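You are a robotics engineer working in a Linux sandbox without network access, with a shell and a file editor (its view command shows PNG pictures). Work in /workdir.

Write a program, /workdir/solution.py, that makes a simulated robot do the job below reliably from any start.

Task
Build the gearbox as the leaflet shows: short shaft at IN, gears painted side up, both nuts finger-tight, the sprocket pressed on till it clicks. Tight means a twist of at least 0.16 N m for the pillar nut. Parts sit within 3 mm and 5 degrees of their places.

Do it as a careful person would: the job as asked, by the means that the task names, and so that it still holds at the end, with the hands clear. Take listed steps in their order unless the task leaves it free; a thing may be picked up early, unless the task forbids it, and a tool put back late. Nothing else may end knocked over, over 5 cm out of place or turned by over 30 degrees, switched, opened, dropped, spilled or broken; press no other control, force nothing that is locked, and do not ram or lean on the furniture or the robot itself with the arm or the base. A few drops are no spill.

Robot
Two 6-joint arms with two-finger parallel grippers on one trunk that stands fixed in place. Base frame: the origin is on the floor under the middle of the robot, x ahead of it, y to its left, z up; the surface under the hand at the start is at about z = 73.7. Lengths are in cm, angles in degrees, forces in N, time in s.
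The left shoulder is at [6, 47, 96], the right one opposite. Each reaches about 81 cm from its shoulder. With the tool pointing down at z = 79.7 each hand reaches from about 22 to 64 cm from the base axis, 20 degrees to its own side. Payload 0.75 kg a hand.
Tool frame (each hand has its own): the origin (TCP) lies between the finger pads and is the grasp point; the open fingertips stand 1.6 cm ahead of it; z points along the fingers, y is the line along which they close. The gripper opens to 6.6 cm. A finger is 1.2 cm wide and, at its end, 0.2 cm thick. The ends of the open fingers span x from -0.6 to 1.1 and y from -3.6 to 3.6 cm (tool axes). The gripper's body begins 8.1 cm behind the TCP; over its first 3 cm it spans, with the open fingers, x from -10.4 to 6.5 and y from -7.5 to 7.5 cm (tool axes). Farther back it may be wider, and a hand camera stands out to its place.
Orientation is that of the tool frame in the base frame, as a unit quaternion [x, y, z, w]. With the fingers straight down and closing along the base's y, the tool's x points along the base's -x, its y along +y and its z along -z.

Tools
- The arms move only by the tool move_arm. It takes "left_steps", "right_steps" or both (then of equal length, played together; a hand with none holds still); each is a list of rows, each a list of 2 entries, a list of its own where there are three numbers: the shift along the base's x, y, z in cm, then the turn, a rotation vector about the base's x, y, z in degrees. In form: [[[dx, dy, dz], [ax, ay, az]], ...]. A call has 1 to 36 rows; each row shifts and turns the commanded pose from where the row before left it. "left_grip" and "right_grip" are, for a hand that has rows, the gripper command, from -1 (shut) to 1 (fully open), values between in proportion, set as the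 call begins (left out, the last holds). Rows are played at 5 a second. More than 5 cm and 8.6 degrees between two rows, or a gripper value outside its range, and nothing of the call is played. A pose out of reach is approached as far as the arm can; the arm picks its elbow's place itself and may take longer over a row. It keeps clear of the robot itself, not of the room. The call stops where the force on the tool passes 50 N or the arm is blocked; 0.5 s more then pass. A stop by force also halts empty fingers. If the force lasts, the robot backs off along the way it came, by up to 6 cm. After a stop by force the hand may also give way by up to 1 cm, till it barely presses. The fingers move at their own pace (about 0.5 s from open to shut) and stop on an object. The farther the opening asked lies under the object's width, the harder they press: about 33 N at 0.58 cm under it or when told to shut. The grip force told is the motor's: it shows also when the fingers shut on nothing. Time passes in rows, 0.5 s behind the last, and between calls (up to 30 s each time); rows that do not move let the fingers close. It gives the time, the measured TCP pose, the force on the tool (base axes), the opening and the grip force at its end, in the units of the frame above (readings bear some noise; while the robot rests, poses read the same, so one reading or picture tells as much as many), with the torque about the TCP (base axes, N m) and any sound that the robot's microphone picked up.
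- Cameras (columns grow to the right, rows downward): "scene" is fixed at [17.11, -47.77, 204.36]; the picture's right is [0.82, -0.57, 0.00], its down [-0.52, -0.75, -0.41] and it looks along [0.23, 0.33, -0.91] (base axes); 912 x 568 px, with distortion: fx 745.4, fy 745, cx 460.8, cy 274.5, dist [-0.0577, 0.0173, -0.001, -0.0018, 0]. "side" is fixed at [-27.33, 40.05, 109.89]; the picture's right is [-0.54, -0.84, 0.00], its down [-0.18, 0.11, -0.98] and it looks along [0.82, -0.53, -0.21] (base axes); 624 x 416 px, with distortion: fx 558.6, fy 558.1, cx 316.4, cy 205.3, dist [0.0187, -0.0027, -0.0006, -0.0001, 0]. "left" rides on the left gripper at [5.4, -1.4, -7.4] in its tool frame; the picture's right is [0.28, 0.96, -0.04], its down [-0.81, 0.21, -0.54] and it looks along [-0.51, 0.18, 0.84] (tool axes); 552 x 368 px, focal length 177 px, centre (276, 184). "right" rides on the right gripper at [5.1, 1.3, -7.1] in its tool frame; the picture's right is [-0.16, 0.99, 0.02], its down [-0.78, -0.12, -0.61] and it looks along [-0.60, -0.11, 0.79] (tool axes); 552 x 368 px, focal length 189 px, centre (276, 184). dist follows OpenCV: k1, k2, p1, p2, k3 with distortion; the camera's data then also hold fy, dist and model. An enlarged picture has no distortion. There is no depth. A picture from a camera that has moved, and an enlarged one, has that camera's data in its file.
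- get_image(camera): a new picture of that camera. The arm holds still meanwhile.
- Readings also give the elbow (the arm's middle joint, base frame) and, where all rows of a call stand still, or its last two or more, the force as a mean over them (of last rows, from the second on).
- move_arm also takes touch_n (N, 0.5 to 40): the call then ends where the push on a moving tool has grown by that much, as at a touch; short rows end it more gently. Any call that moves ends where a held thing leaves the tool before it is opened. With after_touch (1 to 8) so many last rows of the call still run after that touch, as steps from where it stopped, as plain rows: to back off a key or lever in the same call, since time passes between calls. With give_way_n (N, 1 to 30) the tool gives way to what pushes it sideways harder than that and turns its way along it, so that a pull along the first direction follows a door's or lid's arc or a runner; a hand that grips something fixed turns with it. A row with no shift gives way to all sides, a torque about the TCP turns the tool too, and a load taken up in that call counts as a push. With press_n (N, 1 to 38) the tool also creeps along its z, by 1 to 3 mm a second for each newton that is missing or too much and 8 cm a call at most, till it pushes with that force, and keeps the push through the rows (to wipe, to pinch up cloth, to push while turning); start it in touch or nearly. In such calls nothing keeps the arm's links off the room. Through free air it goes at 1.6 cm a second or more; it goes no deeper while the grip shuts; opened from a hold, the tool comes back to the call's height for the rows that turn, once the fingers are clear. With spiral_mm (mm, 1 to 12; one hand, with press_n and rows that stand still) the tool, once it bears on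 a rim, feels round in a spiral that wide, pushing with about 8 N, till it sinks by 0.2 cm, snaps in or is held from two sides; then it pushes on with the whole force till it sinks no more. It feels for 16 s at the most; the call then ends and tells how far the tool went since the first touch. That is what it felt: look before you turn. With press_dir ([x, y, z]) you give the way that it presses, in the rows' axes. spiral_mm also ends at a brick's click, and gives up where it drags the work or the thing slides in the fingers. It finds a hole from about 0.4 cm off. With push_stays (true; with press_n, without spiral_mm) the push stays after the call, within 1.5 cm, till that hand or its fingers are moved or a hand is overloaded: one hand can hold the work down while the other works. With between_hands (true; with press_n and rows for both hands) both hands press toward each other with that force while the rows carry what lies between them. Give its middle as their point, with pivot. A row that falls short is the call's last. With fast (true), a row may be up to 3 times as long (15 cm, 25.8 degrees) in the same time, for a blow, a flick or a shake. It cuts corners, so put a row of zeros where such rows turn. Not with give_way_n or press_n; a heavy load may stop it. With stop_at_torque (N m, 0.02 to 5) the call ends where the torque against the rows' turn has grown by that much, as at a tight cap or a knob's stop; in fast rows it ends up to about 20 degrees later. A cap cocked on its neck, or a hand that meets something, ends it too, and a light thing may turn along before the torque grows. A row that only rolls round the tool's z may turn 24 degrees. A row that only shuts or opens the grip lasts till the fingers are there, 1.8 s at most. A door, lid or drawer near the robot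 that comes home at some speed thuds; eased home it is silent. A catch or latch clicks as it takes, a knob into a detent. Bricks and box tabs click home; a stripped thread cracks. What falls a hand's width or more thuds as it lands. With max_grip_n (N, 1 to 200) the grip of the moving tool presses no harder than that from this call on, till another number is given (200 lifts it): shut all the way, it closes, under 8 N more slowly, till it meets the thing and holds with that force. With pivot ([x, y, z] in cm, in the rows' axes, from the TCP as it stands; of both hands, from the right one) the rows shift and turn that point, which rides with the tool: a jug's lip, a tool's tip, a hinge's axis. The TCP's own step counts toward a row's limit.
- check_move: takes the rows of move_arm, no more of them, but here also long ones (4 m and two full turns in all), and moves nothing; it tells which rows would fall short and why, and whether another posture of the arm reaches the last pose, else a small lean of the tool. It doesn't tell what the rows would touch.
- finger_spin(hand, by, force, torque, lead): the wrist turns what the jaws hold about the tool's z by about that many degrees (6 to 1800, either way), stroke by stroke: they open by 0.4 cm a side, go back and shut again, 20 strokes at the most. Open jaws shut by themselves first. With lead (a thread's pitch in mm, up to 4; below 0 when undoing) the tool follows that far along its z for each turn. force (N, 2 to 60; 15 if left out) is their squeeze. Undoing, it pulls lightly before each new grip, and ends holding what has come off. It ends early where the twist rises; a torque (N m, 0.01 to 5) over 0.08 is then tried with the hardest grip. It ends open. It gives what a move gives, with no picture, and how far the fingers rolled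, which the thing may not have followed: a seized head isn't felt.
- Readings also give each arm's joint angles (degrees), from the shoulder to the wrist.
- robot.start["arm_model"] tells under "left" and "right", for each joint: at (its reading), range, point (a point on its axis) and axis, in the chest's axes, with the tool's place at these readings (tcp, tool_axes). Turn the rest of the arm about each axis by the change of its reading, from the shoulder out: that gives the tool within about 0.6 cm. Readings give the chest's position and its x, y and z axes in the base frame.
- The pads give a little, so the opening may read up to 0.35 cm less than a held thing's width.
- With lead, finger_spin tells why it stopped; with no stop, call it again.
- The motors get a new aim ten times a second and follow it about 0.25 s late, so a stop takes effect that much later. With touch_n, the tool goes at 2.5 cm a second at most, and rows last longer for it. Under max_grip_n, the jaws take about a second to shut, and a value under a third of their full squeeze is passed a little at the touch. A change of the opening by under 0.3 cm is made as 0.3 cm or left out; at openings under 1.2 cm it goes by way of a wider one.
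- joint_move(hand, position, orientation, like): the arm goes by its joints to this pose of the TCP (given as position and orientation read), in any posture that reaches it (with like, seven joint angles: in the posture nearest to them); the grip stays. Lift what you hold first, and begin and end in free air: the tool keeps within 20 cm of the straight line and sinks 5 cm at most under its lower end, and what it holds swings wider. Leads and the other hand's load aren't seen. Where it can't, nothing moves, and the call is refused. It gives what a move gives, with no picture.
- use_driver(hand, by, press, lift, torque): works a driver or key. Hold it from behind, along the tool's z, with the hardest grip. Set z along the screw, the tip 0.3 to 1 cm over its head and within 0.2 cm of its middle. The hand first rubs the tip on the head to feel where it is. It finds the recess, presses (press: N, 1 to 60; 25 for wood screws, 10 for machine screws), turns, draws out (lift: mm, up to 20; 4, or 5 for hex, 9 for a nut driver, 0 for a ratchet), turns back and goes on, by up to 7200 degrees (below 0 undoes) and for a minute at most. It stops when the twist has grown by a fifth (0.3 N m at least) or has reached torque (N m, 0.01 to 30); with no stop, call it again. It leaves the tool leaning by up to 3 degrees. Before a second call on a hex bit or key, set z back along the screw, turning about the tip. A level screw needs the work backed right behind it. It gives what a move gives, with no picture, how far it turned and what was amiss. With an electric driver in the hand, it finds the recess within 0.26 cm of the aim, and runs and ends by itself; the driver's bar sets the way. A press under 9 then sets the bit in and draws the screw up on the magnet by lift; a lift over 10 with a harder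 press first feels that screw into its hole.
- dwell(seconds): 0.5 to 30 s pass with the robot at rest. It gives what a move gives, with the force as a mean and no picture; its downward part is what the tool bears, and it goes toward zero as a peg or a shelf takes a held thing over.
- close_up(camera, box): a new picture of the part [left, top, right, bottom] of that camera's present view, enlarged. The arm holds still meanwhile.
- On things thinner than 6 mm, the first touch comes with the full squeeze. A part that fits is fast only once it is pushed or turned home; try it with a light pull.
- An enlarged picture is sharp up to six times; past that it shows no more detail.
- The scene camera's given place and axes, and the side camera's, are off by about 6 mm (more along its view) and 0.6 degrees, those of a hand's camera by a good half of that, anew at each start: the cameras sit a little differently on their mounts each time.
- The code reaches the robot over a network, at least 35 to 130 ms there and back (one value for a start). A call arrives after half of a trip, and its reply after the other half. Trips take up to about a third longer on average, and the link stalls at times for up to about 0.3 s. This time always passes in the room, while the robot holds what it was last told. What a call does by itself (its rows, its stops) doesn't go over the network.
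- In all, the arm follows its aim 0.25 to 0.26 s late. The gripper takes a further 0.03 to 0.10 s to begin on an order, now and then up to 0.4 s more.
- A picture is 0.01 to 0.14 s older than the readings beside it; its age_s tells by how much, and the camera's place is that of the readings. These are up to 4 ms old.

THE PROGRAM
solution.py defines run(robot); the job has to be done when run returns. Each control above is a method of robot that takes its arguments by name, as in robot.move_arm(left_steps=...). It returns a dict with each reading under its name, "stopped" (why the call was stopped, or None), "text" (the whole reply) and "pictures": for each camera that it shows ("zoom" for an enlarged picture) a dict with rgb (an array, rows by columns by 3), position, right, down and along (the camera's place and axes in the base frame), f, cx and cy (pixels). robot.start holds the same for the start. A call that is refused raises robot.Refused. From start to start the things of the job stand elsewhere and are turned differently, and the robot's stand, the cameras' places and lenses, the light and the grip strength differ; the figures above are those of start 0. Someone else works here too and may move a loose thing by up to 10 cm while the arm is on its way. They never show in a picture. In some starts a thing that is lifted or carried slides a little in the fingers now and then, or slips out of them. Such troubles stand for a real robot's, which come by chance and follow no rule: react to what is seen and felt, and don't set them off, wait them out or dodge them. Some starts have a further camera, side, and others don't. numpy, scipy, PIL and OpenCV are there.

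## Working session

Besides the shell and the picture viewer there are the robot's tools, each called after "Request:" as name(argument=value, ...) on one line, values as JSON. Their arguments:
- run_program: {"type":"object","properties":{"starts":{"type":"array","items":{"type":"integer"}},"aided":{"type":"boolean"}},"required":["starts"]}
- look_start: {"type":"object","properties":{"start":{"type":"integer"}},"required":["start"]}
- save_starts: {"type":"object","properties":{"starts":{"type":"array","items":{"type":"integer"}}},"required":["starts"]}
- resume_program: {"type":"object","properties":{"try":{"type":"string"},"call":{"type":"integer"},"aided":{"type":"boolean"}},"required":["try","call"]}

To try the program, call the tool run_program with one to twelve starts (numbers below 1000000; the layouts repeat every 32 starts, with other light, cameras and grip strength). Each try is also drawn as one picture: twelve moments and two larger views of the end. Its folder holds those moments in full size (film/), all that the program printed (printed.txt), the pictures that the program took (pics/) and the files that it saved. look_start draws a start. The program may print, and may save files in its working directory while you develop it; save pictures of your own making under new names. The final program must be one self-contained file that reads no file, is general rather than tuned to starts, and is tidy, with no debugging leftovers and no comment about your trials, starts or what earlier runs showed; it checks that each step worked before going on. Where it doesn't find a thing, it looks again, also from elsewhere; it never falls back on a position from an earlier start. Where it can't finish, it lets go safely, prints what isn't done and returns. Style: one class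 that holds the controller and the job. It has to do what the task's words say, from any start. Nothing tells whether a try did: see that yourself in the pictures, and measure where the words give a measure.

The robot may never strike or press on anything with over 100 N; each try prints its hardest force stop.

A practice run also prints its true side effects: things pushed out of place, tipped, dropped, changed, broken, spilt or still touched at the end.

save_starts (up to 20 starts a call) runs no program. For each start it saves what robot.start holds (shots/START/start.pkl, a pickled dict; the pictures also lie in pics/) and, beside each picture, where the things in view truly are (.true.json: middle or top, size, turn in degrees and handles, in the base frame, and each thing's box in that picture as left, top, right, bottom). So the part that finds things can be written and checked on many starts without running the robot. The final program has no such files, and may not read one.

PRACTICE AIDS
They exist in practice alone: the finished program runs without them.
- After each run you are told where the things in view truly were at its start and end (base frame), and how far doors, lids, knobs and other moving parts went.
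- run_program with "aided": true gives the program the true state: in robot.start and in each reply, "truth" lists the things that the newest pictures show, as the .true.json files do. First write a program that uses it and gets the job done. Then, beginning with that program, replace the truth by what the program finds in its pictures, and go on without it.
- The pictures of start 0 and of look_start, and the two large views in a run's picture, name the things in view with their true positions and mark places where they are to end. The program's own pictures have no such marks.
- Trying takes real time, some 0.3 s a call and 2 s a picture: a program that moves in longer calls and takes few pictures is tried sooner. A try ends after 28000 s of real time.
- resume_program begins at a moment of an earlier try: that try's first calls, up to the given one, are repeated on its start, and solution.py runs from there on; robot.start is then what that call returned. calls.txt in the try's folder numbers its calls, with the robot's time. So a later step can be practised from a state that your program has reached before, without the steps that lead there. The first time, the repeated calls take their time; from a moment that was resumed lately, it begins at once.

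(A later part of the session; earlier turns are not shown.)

```bash
cd /workdir && cat src/40_motion.py src/45_sight.py src/47_survey.py
```

```text
BENCH = pose((48, -2, 74))
NIP = np.array([0.25, 0, 1.634])
HEEL = np.array([-0.186, 0, 1.634])
STIFFNESS = np.array([1.7, 2.5, 4.0, 0.45, 0.7, 0.36])
PARKED = np.array([88, -25, 115, 0, 90, 60.0])
WAITING = np.array([-8, -25, 112, 15, 70, 100.0])
PLATFORM = solid(-3, 0, 0.5, 0, 83.4, (20, 60))
LOOKOUTS = [(4, 18, 0), (-12, 18, 0), (-14, 0, 0), (-12, -22, 0), (4, -22, 0), (7, -2, 0)]
BACK_LEANS = (-25, -32, -40)
PUSH_FITS = ("bearing", "nut", "sprocket")
AWKWARD = 5.0
LEAD = 0.125 / 360
TIGHT = 0.16


def leaning(place, toward, lean):
    """The tool's pose with its fingertips at a place, pointing down and leaning toward a heading."""
    return pose(place) @ about_z(toward) @ about_y(-lean) @ np.diag([1.0, -1, -1, 1]) @ pose(-NIP)


class Setback(Exception):
    pass


class GearboxBuilder:
    def __init__(self, robot):
        self.robot = robot
        self.state = robot.start
        self.arms = [self.describe_arm(hand) for hand in SIDE]
        self.housing, self.scale = BENCH, 0.965
        self.doubt = np.diag(np.square([1, 1, 1, 1.5, 0.02] + 2 * [0.8, 0.8, 0.8, 2.2, 2.2, 2.2, 0, 0.3, 0.3, 0.3, 0.2, 0]))
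        self.scene, self.fixtures, self.clutter = None, [], np.zeros((0, 8))
        self.able, self.busy, self.clicked, self.upset = [], None, False, set()
        kinds = [(shaft_guises("short shaft", 8.45), IN, 1.0), (shaft_guises("long shaft", 10.05), OUT, 1.0),
                 (gear_guises("small red gear", 22, RED), IN, 3.5), (gear_guises("large red gear", 38, RED), OUT, 3.5),
                 (gear_guises("large yellow gear", 36, YELLOW), IN, 4.9),
                 (gear_guises("small yellow gear", 24, YELLOW), OUT, 4.9),
                 (gear_guises("small blue gear", 25, BLUE), IN, 6.3), (gear_guises("large blue gear", 35, BLUE), OUT, 6.3),
                 (bearing_guises(), IN, 7.7), (bearing_guises(), OUT, 7.7), (plate_guises(), 0, PILLAR_TOP),
                 (nut_guises(), STUD, 9.5), (nut_guises(), -STUD, 9.5), (sprocket_guises(), OUT, 9.75)]
        self.parts = [variant(guises[0], guises=guises, seat=np.array([0, y, z]), frame=None, stage="loose")
                      for guises, y, z in kinds]

    # ------------------------------------------------------------------ arms

    def call(self, name, **arguments):
        reply = getattr(self.robot, name)(**arguments)
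        if "left_position" in reply:
            self.state = reply
        self.clicked |= bool(re.search(r"heard:.*(snap|click)", reply["text"]))
        return reply

    def describe_arm(self, hand):
        model = self.robot.start["arm_model"][hand]
        points = np.array(model["point"])
        arm = Record(
            hand=hand, side=SIDE[hand], shoulder=points[1] + self.state["chest position"],
            limits=np.delete(model["range"], 2, 0), upper=length(points[3] - points[1]),
            fore=length(points[5] - points[3]), wrist=length(model["tcp"] - points[5]), crank=11.23,
            errors=np.r_[np.zeros(7), 0.2, np.zeros(4)], bias=np.zeros(6), slack=np.zeros(6), push=0.0,
            held=None, hold=None, lens=None, adrift=True)
        arm.mount = inverse(self.reading(arm)) @ view_of(self.robot.start["pictures"][hand]).frame
        arm.command = self.reading(arm)
        return arm

    def anchor(self, arm):
        """Sets the arm's commanded pose anew, which is not known at the start or after a stop."""
        aim = raised(self.reading(arm), 1.0)
        try:
            reply = self.call("joint_move", hand=arm.hand, position=aim[:3, 3].tolist(),
                              orientation=Rotation.from_matrix(aim[:3, :3]).as_quat().tolist(),
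                              like=list(self.state[arm.hand + "_joint angles"]))
        except self.robot.Refused:
            self.note("anchor refused")
            return
        if not reply["stopped"]:
            arm.command, arm.bias, arm.adrift = aim, np.zeros(6), False

    def reading(self, arm):
        axes = Rotation.from_quat(self.state[arm.hand + "_orientation"]).as_matrix()
        return pose(self.state[arm.hand + "_position"], axes)

    def opening(self, arm):
        return self.state[arm.hand + "_opening"]

    def motors(self, arm):
        solved = self.solve(arm, self.reading(arm))
        return np.delete(self.state[arm.hand + "_joint angles"], 2) if solved is None else solved

    def angles(self, arm):
        """The true joint angles: those of the motors, with the measured errors added."""
        motors = self.motors(arm)
        return motors + arm.errors[:6] + arm.errors[6:] * self.loads(arm, motors)

    def tool(self, arm):
        return self.forward(arm, self.angles(arm))

    @staticmethod
    def links(arm, angles):
        """Frames of the shoulder, elbow, wrist and tool."""
        shoulder = pose(arm.shoulder) @ about_z(-arm.side * angles[0])
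        elbow = shoulder @ about_y(angles[1] + arm.crank) @ pose(UP * arm.upper)
        wrist = elbow @ about_y(angles[2] - arm.crank) @ pose(UP * arm.fore) @ about_z(-arm.side * angles[3])
        tool = wrist @ about_y(angles[4]) @ pose(UP * arm.wrist) @ about_z(-arm.side * angles[5])
        return shoulder, elbow, wrist, tool

    def forward(self, arm, angles):
        return self.links(arm, angles)[3]

    @staticmethod
    def solve(arm, tool):
        """Joint angles that put the tool at a pose, or None beyond reach."""
        wrist = tool[:3, 3] - arm.wrist * tool[:3, 2] - arm.shoulder
        span = length(wrist)
        if not 8 < span < arm.upper + arm.fore:
            return None
        bend = np.arccos((span ** 2 - arm.upper ** 2 - arm.fore ** 2) / (2 * arm.upper * arm.fore))
        rise = np.arccos((span ** 2 + arm.upper ** 2 - arm.fore ** 2) / (2 * arm.upper * span))
        upper, bend = np.degrees([np.arccos(wrist[2] / span) - rise, bend])
        rest = (about_z(heading(wrist)) @ about_y(upper + bend)).T @ tool
        return np.array([-arm.side * heading(wrist), upper - arm.crank, bend + arm.crank,
                         -arm.side * heading(rest[:2, 2]), np.degrees(np.arccos(np.clip(rest[2, 2], -1, 1))),
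                         -arm.side * heading([-rest[2, 0], rest[2, 1]])])

    def loads(self, arm, angles):
        """The share of its greatest load that the arm's weight puts on each joint."""
        shoulder, elbow, wrist, tool = self.links(arm, angles)
        upper, fore, hand = (np.cross(UP, b[:3, 3] - a[:3, 3])
                             for a, b in ((shoulder, elbow), (elbow, wrist), (wrist, tool)))
        return np.array([0, (upper + 0.7 * fore + 0.22 * hand) @ shoulder[:3, 1] / 50,
                         (fore + 0.32 * hand) @ shoulder[:3, 1] / 32,
                         -arm.side * hand @ wrist[:3, 2] / 20, hand @ wrist[:3, 1] / 20, 0])

    def give(self, arm, angles):
        """How far each joint sags under the arm's weight, and the half width of its friction band."""
        loads = self.loads(arm, angles)
        return loads * [0, 1.43, 0.7, 0.4, 0.24, 0], np.array([0.27, 0.2 + 0.67 * abs(loads[1]), 0.35, 0.17, 0.12, 0.25])

    def strain(self, arm, angles, push):
        """How far the joints must be aimed past their places to push down with so many newtons."""
        shoulder, elbow, wrist, tool = self.links(arm, angles)
        axes = np.array([-arm.side * UP, shoulder[:3, 1], elbow[:3, 1],
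                         -arm.side * wrist[:3, 2], wrist[:3, 1], -arm.side * tool[:3, 2]])
        levers = carry(tool, NIP) - [frame[:3, 3] for frame in (shoulder, shoulder, elbow, wrist, wrist, tool)]
        return -push * np.cross(axes, levers)[:, 2] / 100 / STIFFNESS

    def aim_for(self, arm, angles):
        """The pose to command for some joint angles: past them by as much as sag, friction and effort hold back."""
        sag, band = self.give(arm, angles)
        motors = angles - arm.errors[:6] - arm.errors[6:] * self.loads(arm, angles)
        return self.forward(arm, motors - sag - arm.bias + band * arm.slack + self.strain(arm, angles, arm.push))

    def play(self, arm, path, grip=None, free=True, push=0.0, **options):
        """Moves the joints along a path while the downward push grows or fades; tells whether the twist stopped it."""
        previous, rows = self.angles(arm), []
        for angles, arm.push in zip(path, np.linspace(arm.push, push, len(path) + 1)[1:]):
            arm.slack = np.clip(0.5 * arm.slack + (angles - previous) / 0.08, -1, 1)
            aim = self.aim_for(arm, angles)
            shift, swing = aim[:3, 3] - arm.command[:3, 3], turn_of(aim @ inverse(arm.command))
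            pieces = int(max(length(shift) / 4.8, length(swing) / 8.4)) + 1
            rows += [[(shift / pieces).tolist(), (swing / pieces).tolist()]] * pieces
            previous, arm.command = angles, aim
        for first in range(0, len(rows), 36):
            if self.send(arm, rows[first:first + 36], grip, **options):
                return True
        if free and not push and not arm.adrift:
            miss, band = self.angles(arm) - previous, self.give(arm, previous)[1]
            beyond = miss - band * arm.slack - np.clip(miss - band * arm.slack, -band, band)
            arm.bias = np.clip(arm.bias + 0.5 * np.where(np.abs(arm.slack) > 0.9, miss, beyond), -1.6, 1.6)
        return False

    def send(self, arm, rows, grip, **options):
        if grip is not None:
            options[arm.hand + "_grip"] = float(np.clip(grip / 3.3 - 1, -1, 1))
        stop = self.call("move_arm", **{arm.hand + "_steps": rows}, **options)["stopped"]
        if stop:
            for each in self.arms:
                each.slack, each.push, each.adrift = np.zeros(6), 0.0, True
                each.command = self.aim_for(each, self.angles(each))
            if "torque grew" not in stop:
                raise Setback(stop)
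        return bool(stop)

    @staticmethod
    def sweep(start, end):
        count = int(np.abs(end - start) @ [1.6, 1.4, 1.0, 0.7, 0.7, 0.7] / 7) + 2
        return [start + share * (end - start) for share in np.linspace(0, 1, count + 1)[1:]]

    def joints_for(self, arm, tool):
        """Joint angles for a pose, which is leaned about the fingertips if it lies just beyond reach."""
        wrist = tool[:3, 3] - arm.wrist * tool[:3, 2] - arm.shoulder
        axis = np.cross(tool[:3, 2], wrist / length(wrist))
        lean = np.degrees(axis * max(length(wrist) + 0.3 - arm.upper - arm.fore, 0) / (arm.wrist * axis @ axis))
        angles = self.solve(arm, tool @ pose(NIP, turn(lean @ tool[:3, :3])) @ pose(-NIP))
        if angles is None or length(lean) > 5:
            raise Setback("a move is out of reach")
        return angles

    def straight(self, arm, start, end, step=1.0):
        count = int(max(length(end[:3, 3] - start[:3, 3]) / step, length(turn_of(end @ inverse(start))) / 5)) + 1
        return [self.joints_for(arm, between(start, end, share)) for share in np.linspace(0, 1, count + 1)[1:]]

    def slide_to(self, arm, target, step=1.0, **options):
        """Moves the tool along a straight line."""
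        return self.play(arm, self.straight(arm, self.tool(arm), target, step), **options)

    def miss(self, arm, target, point=NIP):
        return carry(self.tool(arm), point) - carry(target, point)

    def settle_at(self, arm, target, beside=0.1, above=0.1, point=NIP, tries=5):
        """Corrects the tool's pose in free air until a point that rides with it is where it should be."""
        for _ in range(tries):
            miss = self.miss(arm, target, point)
            if length(miss[:2]) < beside and abs(miss[2]) < above:
                return
            self.slide_to(arm, target)

    def set_grip(self, arm, width):
        self.send(arm, [[[0, 0, 0], [0, 0, 0]]] * 2, width)

    # ------------------------------------------------------------------ hand cameras

    def solids(self, skip=None, stages=("loose", "fitted")):
        """The housing and the parts at rest, in the base frame."""
        groups = [set_up(HOUSING_SOLIDS, self.housing, self.scale)]
        groups += [set_up(part.solids, part.frame, self.scale) for part in self.parts
                   if part is not skip and part.stage in stages and part.frame is not None]
        return np.vstack(groups)

    def model_of(self, edges, own=(), frame=None, others=()):
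        """The edge model of a thing at true size, less what it or the other solids hide."""
        def model(eye):
            rows = in_sight(edges(eye / self.scale), eye / self.scale, own) * ([self.scale] * 3 + [1] * 6)
            return in_sight(rows, eye, set_up(others, inverse(frame), 1)) if len(others) else rows
        return model

    def camera(self, arm):
        return self.tool(arm) @ arm.mount

    def snap(self, arm, place=None, radius=3.0):
        """A picture of the hand camera, enlarged around a place if one is given."""
        if place is None:
            arm.lens = view_of(self.call("get_image", camera=arm.hand)["pictures"][arm.hand])
            return arm.lens
        point = carry(inverse(self.camera(arm)), place)
        size = np.array(arm.lens.masked.shape[::-1])
        half = size * np.clip(arm.lens.focal[1] * radius * length(point) / point[2] ** 2 / size[1], 1 / 12, 1 / 2)
        middle = np.clip(project(arm.lens, point), half, size - half)
        box = [int(edge) for edge in np.r_[middle - half, middle + half]]
        return view_of(self.call("close_up", camera=arm.hand, box=box)["pictures"]["zoom"])

    def views_of(self, arm, place, radius):
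        """A wide and an enlarged picture, without what the fingers hide."""
        views = [self.snap(arm), self.snap(arm, place, radius)]
        frame, opening = inverse(arm.mount), self.opening(arm)
        for sign in (1, -1):
            for points in ([finger_corners(opening, sign, back) for back in (0, 6)], finger_root(opening, sign)):
                views = [masking(view, carry(frame, points), length(carry(frame, NIP)) - 1.1) for view in views]
        return views

    def measure_mount(self, arm):
        """Finds where the camera truly sits on the hand, from the outline of the open fingers."""
        self.snap(arm)
        view = self.snap(arm, carry(self.tool(arm), UP), 3.6)
        rows, prior = finger_edges(self.opening(arm)), inverse(arm.mount)
        shifts = [np.zeros(3), *(0.4 * np.eye(3)), *(-0.4 * np.eye(3))]
        fit = max((fit_edges([view], lambda eye: rows, pose(shift) @ prior, [0.3] * 6, (30, 20, 12, 8, 5, 3, 2), prior)
                   for shift in shifts), key=lambda fit: fit.support)
        self.note("mount", arm.hand, fit.support, (fit.frame @ arm.mount)[:3, 3])
        if fit.support > 0.75:
            arm.mount = inverse(fit.frame)
        return fit.support > 0.75

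    def sight_housing(self, arm, views, rough=False):
        """Matches the housing in the pictures and refines the housing's pose, its scale and the arm's errors."""
        model = self.model_of(housing_edges, (), self.housing, self.solids(stages=("fitted",)))
        guess = inverse(self.camera(arm)) @ self.housing
< truncated lines 279-343 >
... (-25, 25, 2, 8, 15),
                                      (-30, 40, -5, -6, 15), (30, 30, -2, 0, 15), (70, 35, -8, 8, 18),
                                      (-50, 30, -4, 10, 17), (-20, 35, -8, 0, 17), (-60, 25, 0, 4, 16)):
            place = carry(self.housing, [x, arm.side * y, 0])
            tool = self.hover(arm, leaning(place, outward + arm.side * toward, lean), z)
            if sightings >= 6 or self.awkwardness(arm, tool) == np.inf:
                continue
            self.reach_for(arm, tool, grip=6.6)
            mounted = mounted or self.measure_mount(arm)
            if mounted:
                sightings += self.sight_housing(arm, self.views_of(arm, carry(self.housing, UP * 3), 10), rough=True)
        return sightings >= 3

    def look(self, arm, place, radius):
        """Takes pictures of a place, and refreshes the held part's pose and the calibration with them."""
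        views = free = self.views_of(arm, place, radius)
        if arm.held:
            self.check_hold(arm, views)
            free = [masking(view, carry(inverse(arm.mount) @ arm.hold, self.outline(arm.held))) for view in views]
        self.sight_housing(arm, free)
        return views

    def spot(self, arm, part, reach, guises=()):
        """Finds a part within some reach of where it is thought to be; given its guises, also how it rests."""
        views = self.look(arm, carry(part.frame, UP * part.height * self.scale), self.size_of(part) + reach + 0.3)
        others, sightings = np.vstack([self.solids(part), *self.fixtures]), []
        for guise in guises or [part]:
            model = self.model_of(guise.edges, guise.solids, part.frame, others)
            yaws = np.arange(-6, 7, 2) if guise.period >= 180 and not guises else self.yaws_of(guise)
            found = self.search(views, model, inverse(self.camera(arm)) @ part.frame, guise.height * self.scale,
                                reach, self.size_of(guise) + 1, 0.05, yaws)
            best = self.judge(views, guise, found)[0]
            fit = fit_edges(views[1:], model, best.frame, [1, 1, 0.3, 0.001, 0.001, 5], (5, 4, 3, 2))
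            self.note("spot", part.name, guise.roll, "%.2f %.2f" % (best.score, fit.support), fit.count, (self.camera(arm) @ fit.frame)[:3, 3], (self.camera(arm) @ fit.frame - part.frame)[:3, 3])
            if best.score > 0.4 and fit.support > 0.5:
                sightings.append((best.score + fit.support, guise, self.camera(arm) @ fit.frame))
        if not sightings:
            raise Setback(f"the {part.name} is not where it was")
        _, guise, frame = max(sightings, key=lambda sighting: sighting[0])
        vars(part).update(vars(guise), frame=frame)

    def check_hold(self, arm, views):
        """Measures how the held part sits; it counts as tilted in the fingers only where that fits clearly better."""
        part, local = arm.held, pose(-NIP) @ arm.hold
        edges = self.model_of(part.edges, part.solids)
        prior = inverse(arm.mount) @ pose(NIP)

        def refit(freedom, start=np.eye(4)):
            return fit_edges(views, lambda eye: moved(edges(carry(inverse(local), eye)), local), prior @ start, freedom,
                             (14, 10, 7, 4, 3, 2), prior)

        fit = firm = refit([0.2, 0.1, 0.2, 0.3, 0.3, 1.5] if part.shape != "plate" else [0.3, 0.1, 0.3, 0.25, 2, 0.25])
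        starts = [np.eye(4)]
        if firm.support < 0.7:
            starts += [pose(shift) for shift in np.array([[1, 0, 0], [-1, 0, 0], [0, 0, 1], [0, 0, -1]]) * 0.5]
            starts += [about_y(angle) for angle in (-20, -8, 8, 20)]
        loose = max((refit([0.6, 0.15, 0.6, 3, 12, 4], start) for start in starts), key=lambda fit: fit.support)
        if loose.support > firm.support + 0.08:
            fit = loose
        arm.hold = arm.mount @ fit.frame @ local
        self.note("hold", "%.2f %.2f" % (firm.support, loose.support), fit.count, (inverse(prior) @ fit.frame)[:3, 3], turn_of(inverse(prior) @ fit.frame), turn_of(inverse(prior) @ loose.frame), self.truly(part, self.tool(arm) @ arm.hold))
        if fit.support < 0.4 or self.opening(arm) < part.width * self.scale - 0.55:
            raise Setback(f"the {part.name} has slipped")

    def height_over_seat(self, arm, part):
        """How far over its seat a part stands, as the hand camera sees it; None if it isn't there."""
        seat, entry = self.seat_of(part), self.entry_height(part)
        views = self.look(arm, carry(seat, UP * part.height * self.scale), self.size_of(part) + 1.2)
        fits = []
        for height in np.arange(0, entry + 0.3, 0.5):
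            model = self.model_of(part.edges, part.solids, raised(seat, height), self.solids(part))
            frame = inverse(self.camera(arm)) @ raised(seat, height)
            yaws = np.arange(0, part.period if part.shape == "sprocket" else 1, 4)
            level, size = part.height * self.scale, self.size_of(part)
            guess = self.search(views, model, frame, level, 0.3, size + 1, 0.05, yaws)[0].frame
            fits.append(fit_edges(views[1:], model, guess, [0.1, 0.1, 0.4, 0.3, 0.3, 2], (6, 4, 3, 2)))
            if fits[-1].support > 0.85:
                break
        fit = max(fits, key=lambda fit: fit.support)
        offset = (inverse(seat) @ self.camera(arm) @ fit.frame)[:3, 3]
        self.note("seen", part.name, "%.2f" % fit.support, fit.count, offset, self.truly(part, self.camera(arm) @ fit.frame))
        return offset[2] if fit.support > 0.5 and length(offset[:2]) < 0.35 else None

    def note(self, *things):
        pass

    def truly(self, *things):
        pass

    # ------------------------------------------------------------------ survey of the table

    def overview(self):
        """Parks the arms and takes a scene picture."""
        for arm in sorted(self.arms, key=lambda arm: arm is not self.busy):
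            if np.abs(self.angles(arm) - PARKED).max() > 10:
                self.travel(arm, PARKED)
        self.busy = None
        return view_of(self.call("get_image", camera="scene")["pictures"]["scene"])

    def scan(self):
        """A scene picture, and enlarged ones of the table around the housing."""
        whole = self.overview()
        size = np.array(whole.masked.shape[::-1])
        table = np.mgrid[-27:24, -48:42, :1].reshape(3, -1).T
        pixels = project(whole, carry(inverse(whole.frame) @ self.housing, table))
        corners = [size * index * 2 // 9 for index in np.ndindex(4, 4)]
        boxes = [np.r_[corner, corner + size // 3].tolist() for corner in corners
                 if (np.abs(pixels - corner - size / 6) < size / 7).all(1).any()]
        return [whole] + [view_of(self.call("close_up", camera="scene", box=box)["pictures"]["zoom"]) for box in boxes]

    def peer(self, place, height, arms=None):
        """Brings a hand camera high over a place, with the fingers behind it; gives the arm."""
        options = []
        for arm in arms or self.able:
            balls = gripper_balls(6.6, arm.mount[:3, 3]) + [0, 0, 0, 1]
            for toward in range(0, 360, 10):
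                tool = self.hover(arm, leaning(place - 3 * about_z(toward)[:3, 0], toward, 32), height)
                away = length((carry(tool, NIP) - place)[:2])
                options.append((self.rate(arm, [tool], balls, self.obstacles()) + 0.2 * away, arm, tool))
        _, arm, tool = min(options, key=lambda option: option[0])
        self.reach_for(arm, tool, grip=6.6)
        return arm

    def find_housing(self):
        """Looks for the housing with the scene camera, and failing that with each hand's camera."""
        model = self.model_of(housing_edges, HOUSING_SOLIDS)
        for arm in (None, *self.arms):
            if arm:
                self.reach_for(arm, leaning(carry(BENCH, (-8, 16 * arm.side, 28)), -60 * arm.side, 35), grip=6.6)
            view = self.snap(arm) if arm else self.overview()
            table = inverse(view.frame) @ BENCH
            best = max((self.search([view], model, table @ pose((x, y, 0)), 2.7, 12, 12.5, 0.3, range(-48, 49, 4))[0]
                        for x in (-10, 14) for y in range(-48, 49, 24)), key=lambda match: match.score)
            self.note("scene housing", "%.2f" % best.score, (view.frame @ best.frame)[:3, 3])
            if best.score > 0.34:
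                self.housing = view.frame @ best.frame
                return
        raise Setback("the housing is nowhere to be seen")

    def align_scene(self, views):
        """Ties the scene camera to the housing, once the housing's pose and scale are measured."""
        model = self.model_of(housing_edges, HOUSING_SOLIDS)
        guess = self.search(views, model, inverse(views[0].frame) @ self.housing, 2.7, 5, 12.5, 0.15, (-1, 0, 1))[0]
        fit = fit_edges(views, model, guess.frame, [1, 1, 0.1, 0.05, 0.05, 2], (5, 4, 3))
        self.note("scene", guess.score, fit.support)
        self.scene = fit.frame

    def holder_matches(self, views, frame):
        model = self.model_of(holder_edges, HOLDER_SOLIDS)
        found = [self.search(views, model, frame @ pose((0, y, 0)), 2.5, 14, 6, 0.12, (-3, 0, 3)) for y in (-22, 22)]
        return sorted(sum(found, []), key=lambda match: -match.score)

    def find_shafts(self, views, frame):
        """Finds the holder, and tells its shafts apart by their heights and by the short one being the darker."""
        best = self.holder_matches(views, frame)[0]
        fit = fit_edges(views, self.model_of(holder_edges, HOLDER_SOLIDS), best.frame, [1, 1, 0.2, 0.001, 0.001, 3], (4, 3, 2))
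        sockets = [fit.frame @ pose(np.multiply(socket, self.scale)) for socket in SOCKETS]

        def likeness(order):
            shapes = [self.search(views, self.model_of(shaft.edges, shaft.solids), socket, shaft.height * self.scale,
                                  0.25, 5, 0.06)[0].score for shaft, socket in zip(self.parts, order)]
            dark, light = (self.colour_of(views, shaft, socket).sum() for shaft, socket in zip(self.parts, order))
            self.note("holder", best.score, fit.support, shapes, dark, light)
            return sum(shapes) + 0.5 * (light - dark) / (light + dark + 1)

        if best.score > 0.4 and fit.support > 0.55:
            self.fixtures.append(set_up(HOLDER_SOLIDS, self.housing @ inverse(frame) @ fit.frame, self.scale))
            for shaft, socket in zip(self.parts, max(sockets, sockets[::-1], key=likeness)):
                shaft.frame = self.housing @ inverse(frame) @ socket
        else:
            self.note("no holder", best.score, fit.support)

    def find_holder(self, views):
        """Has a hand camera look at the likeliest places of the holder, then at the rest of the table."""
        likely = [(inverse(self.scene) @ match.frame)[:3, 3] for match in self.holder_matches(views, self.scene)[:2]]
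        for place in carry(self.housing, likely + LOOKOUTS):
            arm = self.peer(place, 17)
            self.find_shafts(self.look(arm, place + 3 * UP, 8), inverse(self.camera(arm)) @ self.housing)
            if self.parts[0].frame is not None:
                return
        raise Setback("the shafts are nowhere to be seen")

    def find_leaflet(self, view, beside):
        """A leaflet's foot is the long line at the back of the table at which the picture turns brightest."""
        feet = []
        for yaw in range(-30, 31, 2):
            plan = plan_of([view], self.scene @ pose((15, beside, 0)) @ about_z(yaw), (12, 40), 0.3)
            white = plan.image.min(-1)
            rise = (np.clip(white[3:] - white[:-3], 0, 60) - 25) * (plan.seen[3:] & plan.seen[:-3])
            rise = ndimage.uniform_filter1d(rise, 136, axis=1, mode="constant")
            feet.append((rise.max(), plan.frame @ pose(plan.grid[1:-2].reshape(-1, 3)[rise.argmax()])))
        rise, foot = max(feet, key=lambda foot: foot[0])
        self.note("leaflet", rise, carry(inverse(self.scene) @ foot, [[0, 20.5, 0], [0, -20.5, 0]])[:, :2].round().tolist())
        if rise > 4:
            self.fixtures.append(set_up(LEAFLET_SOLIDS, self.housing @ inverse(self.scene) @ foot, 1))

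    def find_clutter(self, views):
        """Marks the places where the picture has corners that no known thing accounts for."""
        plan = plan_of(views, self.scene @ pose((-3, -12, 0)), (19, 38), 0.2)
        tensor = ndimage.gaussian_filter(np.einsum("aijc,bijc->ijab", plan.slopes, plan.slopes), (2, 2, 0, 0))
        busy = ndimage.maximum_filter(np.linalg.eigvalsh(tensor)[..., 0] > 30, 3)[::5, ::5]
        camera = self.housing @ inverse(self.scene)
        known = np.vstack([self.solids(), *self.fixtures]) + solid(0, 0, 1.3, -1, 0.8)
        places = in_sight(carry(camera @ plan.frame, plan.grid[::5, ::5][busy]), camera[:3, 3], known)
        self.clutter = np.array([solid(x, y, 0.4, z, z + 3) for x, y, z in places]).reshape(-1, 8)

    def find_parts(self, views, frame, wanted):
        """Looks for the wanted parts lying flat on the table; `frame` is the housing's pose in the camera's frame."""
        kinds = {part.name: part for part in wanted if part.shape != "shaft"}
        sightings = []
        for x, y in np.mgrid[-19:14:16, -40:25:16].reshape(2, -1).T:
            fine, coarse = (plan_of(views, frame @ pose((x, y, 1.2)), half, step) for half, step in ((11, 0.08), (17, 0.2)))
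            for kind in kinds.values() if fine.seen.any() else ():
                found = matches(coarse if kind.shape == "plate" else fine, self.model_of(kind.edges, kind.solids),
                                1.2, 8, np.arange(0, kind.period or 1, 4))
                sightings += [(match.score, kind.name, self.housing @ inverse(frame) @ match.frame)
                              for match in self.judge(views, kind, [match for match in found if match.score > 0.4])]
        for part in wanted:
            part.frame = part.frame if part.shape == "shaft" else None
        for score, name, place in sorted(sightings, key=lambda sighting: -sighting[0]):
            part = next((part for part in wanted if part.name == name and part.frame is None), None)
            room = outside(np.vstack([self.solids()[1:], *self.fixtures]), place[:3, 3])[0].min()
            if part and room > 0.6 and score > (0.6 if part.shape in ("gear", "bearing") else 0.46):
                part.frame = place
                self.note("found", name, "%.2f" % score, self.truly(part, place))

    def survey(self, views):
        """Finds all loose parts in the scene pictures, and those that don't show there with the hand cameras."""
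        loose = [part for part in self.parts if part.stage == "loose"]
        self.find_parts(views, self.scene, loose)
        self.find_clutter(views)
        for place in carry(self.housing, LOOKOUTS):
            missing = [part for part in loose if part.frame is None]
            if missing:
                arm = self.peer(place, 17)
                self.find_parts(self.look(arm, place, 12), inverse(self.camera(arm)) @ self.housing, missing)
```

```bash
cd /workdir && cat src/50_plan.py src/60_hand.py
```

```text
    # ------------------------------------------------------------------ planning

    def obstacles(self, skip=None):
        return np.vstack([self.solids(skip), set_up([RIB_SOLID], self.housing, self.scale), PLATFORM, *self.fixtures])

    def clearance(self, arm, balls, tool, obstacles):
        """The least gap that the forearm and some balls that ride with the tool leave to obstacles and table."""
        wrist = tool[:3, 3] - arm.wrist * tool[:3, 2]
        elbow = (wrist + arm.shoulder) / 2 + UP * np.sqrt(max(arm.fore ** 2 - length(wrist - arm.shoulder) ** 2 / 4, 0))
        points = np.vstack([carry(tool, balls[:, :3]), np.linspace(wrist, elbow, 7)[1:5]])
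        radii = np.r_[balls[:, 3], [3.5] * 4]
        beside, above = outside(obstacles[outside(obstacles, tool[:3, 3])[0] < 30], points[:, None])
        gaps = np.hypot(np.maximum(beside, 0), np.maximum(above, 0)) + np.minimum(np.maximum(beside, above), 0)
        floor = np.where(radii > 0.1, points[:, 2] - self.housing[2, 3], 9)
        return (np.minimum(gaps.min(1, initial=9), floor) - radii).min()

    def awkwardness(self, arm, tool):
        """A cost that grows as a pose nears the joints' limits, the stretched elbow or the stretched wrist."""
        angles = self.solve(arm, tool)
        if angles is None:
            return np.inf
        motors = angles - arm.errors[:6]
        least = np.maximum(arm.limits[:, 0], [-180, -180, 22, -150, 10, -180])
        room = np.r_[motors - least, arm.limits[:, 1] - motors]
        return np.inf if room.min() < 2.5 else np.sum((8 / room) ** 2) + 0.6 * (angles[5] < 0)

    def rate(self, arm, tools, balls, obstacles):
        """The cost of passing through some poses.  Clutter, whose height is a guess, only adds to it."""
        cost = max(self.awkwardness(arm, tool) for tool in (tools[0], tools[-1]))
        gap = min(self.clearance(arm, balls, tool, obstacles) for tool in tools) if cost < np.inf else -1
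        if gap < -0.9:
            return np.inf
        for extra, weight in ((0, 8), (4, 2)):
            cost += weight * np.clip(0.5 - self.clearance(arm, balls, tools[0], self.clutter + solid(0, 0, 0, 0, extra)), 0, 2)
        return cost + 0.25 / (max(gap, 0) + 0.12) - 30 * min(gap, 0)

    @staticmethod
    def hover(arm, tool, height):
        """The tool raised by a height, and drawn toward the shoulder as far as the reach demands."""
        tool = raised(tool, height)
        wrist = tool[:3, 3] - arm.wrist * tool[:3, 2] - arm.shoulder
        excess = max(0, length(wrist[:2]) - np.sqrt((arm.upper + arm.fore - 0.5) ** 2 - wrist[2] ** 2))
        return pose(-excess * wrist * [1, 1, 0] / length(wrist[:2])) @ tool

    def aloft(self, arm, tool):
        """The tool raised until it clears the gearbox, and so does what it holds."""
        lowest = carry(tool @ arm.hold, self.outline(arm.held))[:, 2].min() if arm.held else carry(tool, NIP)[2]
        return self.hover(arm, tool, max(0, self.housing[2, 3] + 13.5 - lowest))

    def travel(self, arm, target, grip=None):
        """Swings the arm to joint angles, by way of raised poses where the direct way is not clear."""
        if arm.adrift or np.abs(arm.bias).max() > 1.5:
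            self.anchor(arm)
        balls = gripper_balls(max(self.opening(arm), grip or 0), arm.mount[:3, 3])
        if arm.held:
            balls = np.vstack([balls, np.insert(carry(arm.hold, self.outline(arm.held)), 3, 0.5, 1)])
        obstacles = np.vstack([self.obstacles(), self.clutter + solid(0, 0, 0, 0, 5)])
        ends, routes = [self.angles(arm), target], []
        for lift, tuck in ((0, 0), (4, 0), (8, 0), (8, 10), (14, 10), (14, 25), (25, 35)):
            stops = [ends[0]] + [end + [0, -lift - 0.5 * tuck, tuck, 0, 0, 0] for end in ends if lift] + [target]
            path = [angles for start, end in zip(stops, stops[1:]) for angles in self.sweep(start, end)]
            gaps = [self.clearance(arm, balls, self.forward(arm, angles), obstacles) for angles in ends[:1] + path]
            routes.append((min(gaps), path))
            if min(gaps) >= min(2.0, 0.8 * gaps[0], 0.8 * gaps[-1]):
                break
        gap, path = max(routes, key=lambda route: route[0])
        self.note("travel", arm.hand, len(routes), "%.1f" % gap, len(path))
        self.play(arm, path, grip)

    def reach_for(self, arm, tool, grip=None):
        """Brings a hand to a pose in free air, after the other one has made way."""
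        if self.busy is not None and self.busy is not arm:
            self.travel(self.busy, WAITING)
        self.busy = arm
        self.travel(arm, self.joints_for(arm, tool), grip)

    def outline(self, part):
        """Points on the rims of a part's solids."""
        rims = [oblong(half_x, half_y, z, ANY, (x, y), -0.3, (3, 12)) if half_x else circle(radius, z, count=12)
                for x, y, radius, low, high, half_x, half_y, _ in part.solids for z in (low, high)]
        return np.vstack(rims)[:, :3] * self.scale

    def size_of(self, part):
        return length(self.outline(part)[:, :2]).max()

    def yaws_of(self, part):
        """The turns at which to look for a part."""
        return np.arange(0, part.period, min(part.period / 6, max(4, 12 / self.size_of(part)))) if part.period else [0]

    def seat_of(self, part):
        return self.housing @ pose(part.seat * self.scale)

    def entry_height(self, part):
        """How far over its seat a part first meets what it goes on or into."""
        top = DECK if part.shape == "shaft" else {IN: 9.45, OUT: 11.05}.get(part.seat[1], STUD_TOP)
        return (top - part.seat[2]) * self.scale

    def best_grasp(self, arm, part, frame, lean, rise, slack):
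        """The cheapest pose for holding a part that stands at a frame, with room to rise straight up."""
        width = part.width * self.scale
        balls = np.vstack([gripper_balls(opening, arm.mount[:3, 3]) for opening in (width, min(6.6, width + slack))])
        obstacles = self.obstacles(part)
        headings = heading(frame[:3, 1]) + np.arange(0, 360, part.period if part.period >= 180 else 5)
        tools = [leaning(carry(frame, UP * part.nip * self.scale), toward, lean) for toward in headings]
        costs = [self.rate(arm, [raised(tool, height) for height in np.linspace(0, rise, 3)], balls, obstacles)
                 for tool in tools]
        return min(costs), tools[np.argmin(costs)]

    def choose(self, part, start, end, rise, relay=False):
        """The hand and lean that best suit both a part's place and the place that it is to go to."""
        options = [Record(cost=np.inf)]
        leans, roll = (STANDING.leans + BACK_LEANS, 0) if relay else (part.leans, part.roll)
        for rank, lean in enumerate(leans):
            for arm in self.able if min(option.cost for option in options) > 0.1 * rank ** 2 + 0.8 else ():
                taking, grasp = self.best_grasp(arm, part, start, lean, 3.0, 1.2)
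                if taking < np.inf:
                    placing = self.best_grasp(arm, part.guises[0] if roll else part, end, lean + roll, rise, 0.6)[0]
                    options.append(Record(cost=taking + 1.5 * placing + 0.1 * rank ** 2,
                                          arm=arm, lean=lean, roll=roll, grasp=grasp, end=end))
        return min(options, key=lambda option: option.cost)

    def plan_for(self, part, start):
        return self.choose(part, start, self.seat_of(part), self.entry_height(part) + 1.3)

    def free_spots(self, part):
        """Places on the table in front of the housing with room for a part; the most central first."""
        obstacles = np.vstack([self.obstacles(part), self.clutter])
        spots = [self.housing @ pose((x, y, 0)) @ about_z(yaw)
                 for x in np.arange(-19, -8, 2.5) for y in range(-21, 22, 3) for yaw in (0, 180)]
        spots = [spot for spot in spots if outside(obstacles, carry(spot, self.outline(part))[:, None])[0].min() > 2.2]
        return sorted(spots, key=lambda spot: max(length(spot[:3, 3] - arm.shoulder) for arm in self.able))

    def plan_strokes(self, nut):
        """The hand, lean and range of headings that allow the longest strokes on a nut."""
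        seat, obstacles, options = self.seat_of(nut), self.obstacles(nut), []
        for arm in self.able:
            balls = gripper_balls(3.4, arm.mount[:3, 3])
            headings = heading(seat[:3, 3] - arm.shoulder) + np.arange(5, 360, 5)
            for lean in (0, -12, -19, -26, -32, -38, -44):
                tools = [leaning(carry(seat, UP * 0.6), toward, lean) for toward in headings]
                runs, count = ndimage.label([self.rate(arm, [tool, raised(tool, 2)], balls, obstacles) < 4 for tool in tools])
                for run in (headings[runs == k + 1] for k in range(count)):
                    span = min(300, (run[-1] - run[0] - 24) // 60 * 60)
                    options.append(Record(arm=arm, lean=lean, span=span, first=run.mean() + span / 2 + 12))
        best = max(options, key=lambda option: option.span + option.lean, default=Record(span=0))
        if best.span < 60:
            raise Setback("the nut is out of reach for turning")
        return best

    # ------------------------------------------------------------------ handling

    def grasp_for(self, part, plan):
        toward = heading(plan.grasp[:3, 0])
        if part.period >= 180:
            toward += wrap(heading(part.frame[:3, 1]) - toward, 180)
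        return leaning(carry(part.frame, UP * part.nip * self.scale), toward, plan.lean)

    def pinch(self, arm, part, grasp):
        """Comes down on a part from just above it and shuts the fingers."""
        self.settle_at(arm, raised(grasp, 2.3), 0.2, 0.5)
        self.slide_to(arm, grasp, 0.5, free=False)
        if self.miss(arm, grasp)[2] > 0.65:
            raise Setback(f"the fingers don't get down beside the {part.name}")
        self.settle_at(arm, grasp, 0.15, 0.1)
        self.note("at grasp", self.miss(arm, grasp), arm.bias)
        self.set_grip(arm, 0)
        self.note("gripped", self.opening(arm), "%.2f" % (part.width * self.scale))
        if abs(self.opening(arm) - part.width * self.scale + 0.15) > 0.35:
            raise Setback(f"the fingers missed the {part.name}")
        arm.held, part.stage = part, "held"
        arm.hold = inverse(self.tool(arm)) @ part.frame
        arm.hold[1, 3] -= carry(arm.hold, UP * part.nip * self.scale)[1]

    def take(self, part, plan):
        """Picks a part up.  A tool that leans backward has its camera underneath, so it looks from above first."""
        arm, sighted = plan.arm, plan.lean > 0
        if sighted:
            self.reach_for(arm, self.aloft(arm, plan.grasp), grip=6.6)
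        else:
            self.peer(part.frame[:3, 3], 14, [arm])
        self.spot(arm, part, 2.0)
        cost, grasp = self.best_grasp(arm, part, part.frame, plan.lean, 3.0, 1.2)
        plan.grasp = grasp if cost < np.inf else plan.grasp
        if not sighted:
            self.reach_for(arm, self.aloft(arm, plan.grasp))
        opening = part.width * self.scale + (1.2 if cost < AWKWARD else 0.8)
        self.slide_to(arm, raised(self.grasp_for(part, plan), 2.6), 1.5, grip=opening)
        if sighted:
            self.spot(arm, part, 0.6)
        self.pinch(arm, part, self.grasp_for(part, plan))
        self.slide_to(arm, raised(self.grasp_for(part, plan), 3), 0.5, free=False)
        if sighted and not part.roll:
            self.look_at_held(arm)
        self.slide_to(arm, self.aloft(arm, self.tool(arm)), 1.5)
        if plan.roll:
            vars(part).update(vars(part.guises[0]))
            arm.hold = inverse(leaning(UP * part.nip * self.scale, 0, plan.lean + plan.roll))

    def look_at_held(self, arm):
        self.look(arm, carry(self.tool(arm) @ arm.hold, UP * arm.held.height), self.size_of(arm.held) + 1.5)

    @staticmethod
    def tool_for(arm, frame, toward):
        """The tool's pose that stands the held part at a frame, turned about its axis to suit a heading."""
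        spin, period = wrap(toward - heading((frame @ inverse(arm.hold))[:3, 0])), arm.held.period
        return frame @ about_z(period * round(spin / period) if period >= 180 else spin) @ inverse(arm.hold)

    def shortfall(self, arm, tool):
        """How much higher the held part is than it would be at a pose of the tool."""
        return self.miss(arm, tool, arm.hold[:3, 3])[2]

    def thread_on(self, arm, lean):
        """Lines the held part up over its seat and starts it; gives the tool's pose with the part seated."""
        part = arm.held
        entry = self.entry_height(part)
        depth = min(1.0, entry - 0.4)
        toward = heading(self.best_grasp(arm, part, self.seat_of(part), lean, entry + 1.3, 0.6)[1][:3, 0])
        seated = self.tool_for(arm, self.seat_of(part), toward)
        self.reach_for(arm, self.aloft(arm, seated))
        self.slide_to(arm, raised(seated, entry + 1.2))
        self.look_at_held(arm)
        for nudge in ((0, 0), (0, 0), (0.22, 0), (-0.22, 0), (0, 0.22), (0, -0.22)):
            self.slide_to(arm, raised(self.tool_for(arm, self.seat_of(part), toward), entry + 0.45), 0.3)
            self.look_at_held(arm)
            seated = pose(turn([0, 0, toward]) @ (*nudge, 0)) @ self.tool_for(arm, self.seat_of(part), toward)
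            self.settle_at(arm, raised(seated, entry + 0.3), 0.1, 0.25, arm.hold[:3, 3], 4)
            self.note("lined", self.miss(arm, raised(seated, entry), arm.hold[:3, 3]), turn_of(self.tool(arm) @ inverse(seated)))
            self.slide_to(arm, raised(seated, entry - depth), 0.25, free=False)
            if self.shortfall(arm, raised(seated, entry)) > -0.4:
                self.note("stuck", self.miss(arm, raised(seated, entry), arm.hold[:3, 3]))
                self.bear(arm, seated, 3, 0.15)
            self.note("entered", self.miss(arm, raised(seated, entry), arm.hold[:3, 3]), self.truly(part, self.tool(arm) @ arm.hold))
            if self.shortfall(arm, raised(seated, entry)) < (-0.15 if part.shape in PUSH_FITS else -0.33):
                return seated
            self.slide_to(arm, raised(seated, entry + 1.0), 0.5, free=False)
            if self.shortfall(arm, raised(seated, entry)) < 0.15:
                return seated
        raise Setback(f"the {part.name} won't start")

    def bear(self, arm, seated, push, wiggle=0.0):
        """Changes the downward push on the held part, sinking a little and circling if asked to."""
        tool = raised(seated, max(self.shortfall(arm, seated), 0))
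        shares = np.linspace(0, 1, 10 if wiggle else 4)
        shifts = [turn([0, 0, 450 * share])[:, 0] * wiggle * (share < 1) - UP * 0.3 * share * (push > 0) for share in shares]
        self.play(arm, [self.joints_for(arm, pose(shift) @ tool) for shift in shifts], free=False, push=push)

    def press_home(self, arm, part, seated, pushes, wiggle=0.0):
        """Pushes a part toward its seat, only as hard as it takes."""
        for push in pushes:
            home = self.shortfall(arm, seated) < (0.8 if part.shape == "nut" else 0.12)
            if (self.clicked if part.shape == "sprocket" else home) or length(self.state[arm.hand + "_contact_force"]) > 43:
                break
            self.bear(arm, seated, push, wiggle)
            self.note("push", push, self.miss(arm, seated, arm.hold[:3, 3]), self.state[arm.hand + "_contact_force"], self.opening(arm), self.truly(part, self.tool(arm) @ arm.hold))
        if arm.push:
            self.bear(arm, seated, 0)
        self.note("down", self.miss(arm, seated, arm.hold[:3, 3]))

    def lower(self, arm, seated):
        """Takes the held part down to its seat and lets go of it."""
        part = arm.held
        if part.shape in PUSH_FITS:
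            self.press_home(arm, part, seated, (4, 6, 8, 10))
        else:
            self.slide_to(arm, seated, 0.5, free=False)
            self.press_home(arm, part, seated, (2, 4, 5), 0.15)
        self.let_go(arm, self.seat_of(part), "fitted")

    def let_go(self, arm, frame, stage):
        part = arm.held
        self.set_grip(arm, self.opening(arm) + 0.8)
        arm.held, part.frame, part.stage = None, frame, stage
        self.withdraw(arm)

    def withdraw(self, arm):
        """Draws the hand straight up until it is clear of the gearbox."""
        tool = self.tool(arm)
        rise = self.aloft(arm, tool)[2, 3] - tool[2, 3]
        stops = [self.hover(arm, tool, height) for height in rise * np.linspace(0, 1, int(rise) + 3)[1:] ** 1.5]
        self.play(arm, [self.joints_for(arm, stop) for stop in stops], free=False)

    def set_down(self, arm, spot, lean):
        """Stands the held part on the table."""
        tool = self.tool_for(arm, spot, heading(self.best_grasp(arm, arm.held, spot, lean, 3.0, 0.6)[1][:3, 0]))
        self.reach_for(arm, self.aloft(arm, tool))
        self.slide_to(arm, raised(tool, 1.5), 1.5)
        self.slide_to(arm, raised(tool, -0.2), 0.3, free=False)
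        self.let_go(arm, spot, "loose")

    def relay(self, part):
        """Moves a part to a place on the table from which a hand can take it to its seat."""
        for spot in self.free_spots(part)[:36:3]:
            plan = self.choose(part, part.frame, spot, 3.0, relay=True)
            if plan.cost < np.inf and self.plan_for(part, spot).cost < AWKWARD:
                self.note("relay", part.name, plan.arm.hand, plan.lean, "%.1f" % plan.cost, spot[:3, 3])
                self.take(part, plan)
                self.set_down(plan.arm, spot, plan.lean)
                return

    def tighten(self, nut):
        """Runs a nut down stroke by stroke.  It is tight once its corners force the shut fingers apart, which takes
        a twist of more than the grip force times the width of a flat."""
        plan = self.plan_strokes(nut)
        arm, gap = plan.arm, (inverse(self.seat_of(nut)) @ nut.frame)[2, 3]
        self.note("strokes", arm.hand, plan.lean, plan.span, gap)

        def stance(angle, height):
            return leaning(carry(self.seat_of(nut), UP * (0.65 + max(height, 0))), plan.first - angle, plan.lean)

        def swing(start, end, height, **options):
            angles = np.linspace(start, end, int(abs(end - start) / 7.5) + 2)[1:]
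            return self.play(arm, [self.joints_for(arm, stance(angle, height - LEAD * max(angle - start, 0))) for angle in angles], **options)

        self.reach_for(arm, self.aloft(arm, stance(0, gap)), grip=3.4)
        self.look(arm, nut.frame[:3, 3], 6)
        self.slide_to(arm, stance(0, gap + 1.3))
        angle = 0.0
        for _ in range(int(3000 / plan.span) + 1):
            self.slide_to(arm, stance(angle, gap), 0.4)
            self.settle_at(arm, stance(angle, gap), 0.2, 0.15, tries=3)
            self.set_grip(arm, 0)
            self.note("stroke", "%.2f" % gap, self.miss(arm, stance(angle, gap)), self.opening(arm), self.truly(nut, self.seat_of(nut)))
            if not 0.95 < self.opening(arm) < 1.6:
                raise Setback("the fingers missed the nut")
            flats, trials, proofs = np.inf, 0, 0
            while angle < plan.span - 1 or trials and angle < plan.span + 17:
                flats, end = min(flats, self.opening(arm)), angle + 8 if trials else plan.span
                stopped = swing(angle, end, gap, free=False, **({} if trials else {"stop_at_torque": 0.13}))
                if stopped:
                    end = np.clip(wrap(plan.first - heading(self.tool(arm)[:3, 0]) - 150) + 150, angle, end)
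                angle, gap, spread = end, gap - LEAD * (end - angle), self.opening(arm) - flats
                self.note("swung", "%.0f" % angle, stopped, self.miss(arm, stance(angle, gap)), self.opening(arm), self.state[arm.hand + "_wrist_torque"][2], self.state[arm.hand + "_grip_force"], self.truly(nut, self.seat_of(nut)))
                proofs += spread > 0.025 and self.state[arm.hand + "_wrist_torque"][2] > 1.7 * TIGHT
                if spread > 0.075 or proofs > 1:
                    twist = self.state[arm.hand + "_grip_force"] * 0.0075 * self.scale
                    self.set_grip(arm, 3.4)
                    self.withdraw(arm)
                    return twist
                trials = 3 if stopped or spread > 0.035 and not trials else max(trials - 1, 0)
            self.set_grip(arm, 3.4)
            swing(angle, angle - plan.span, gap + 0.3)
            angle -= plan.span
        raise Setback("the nut doesn't get tight")
```

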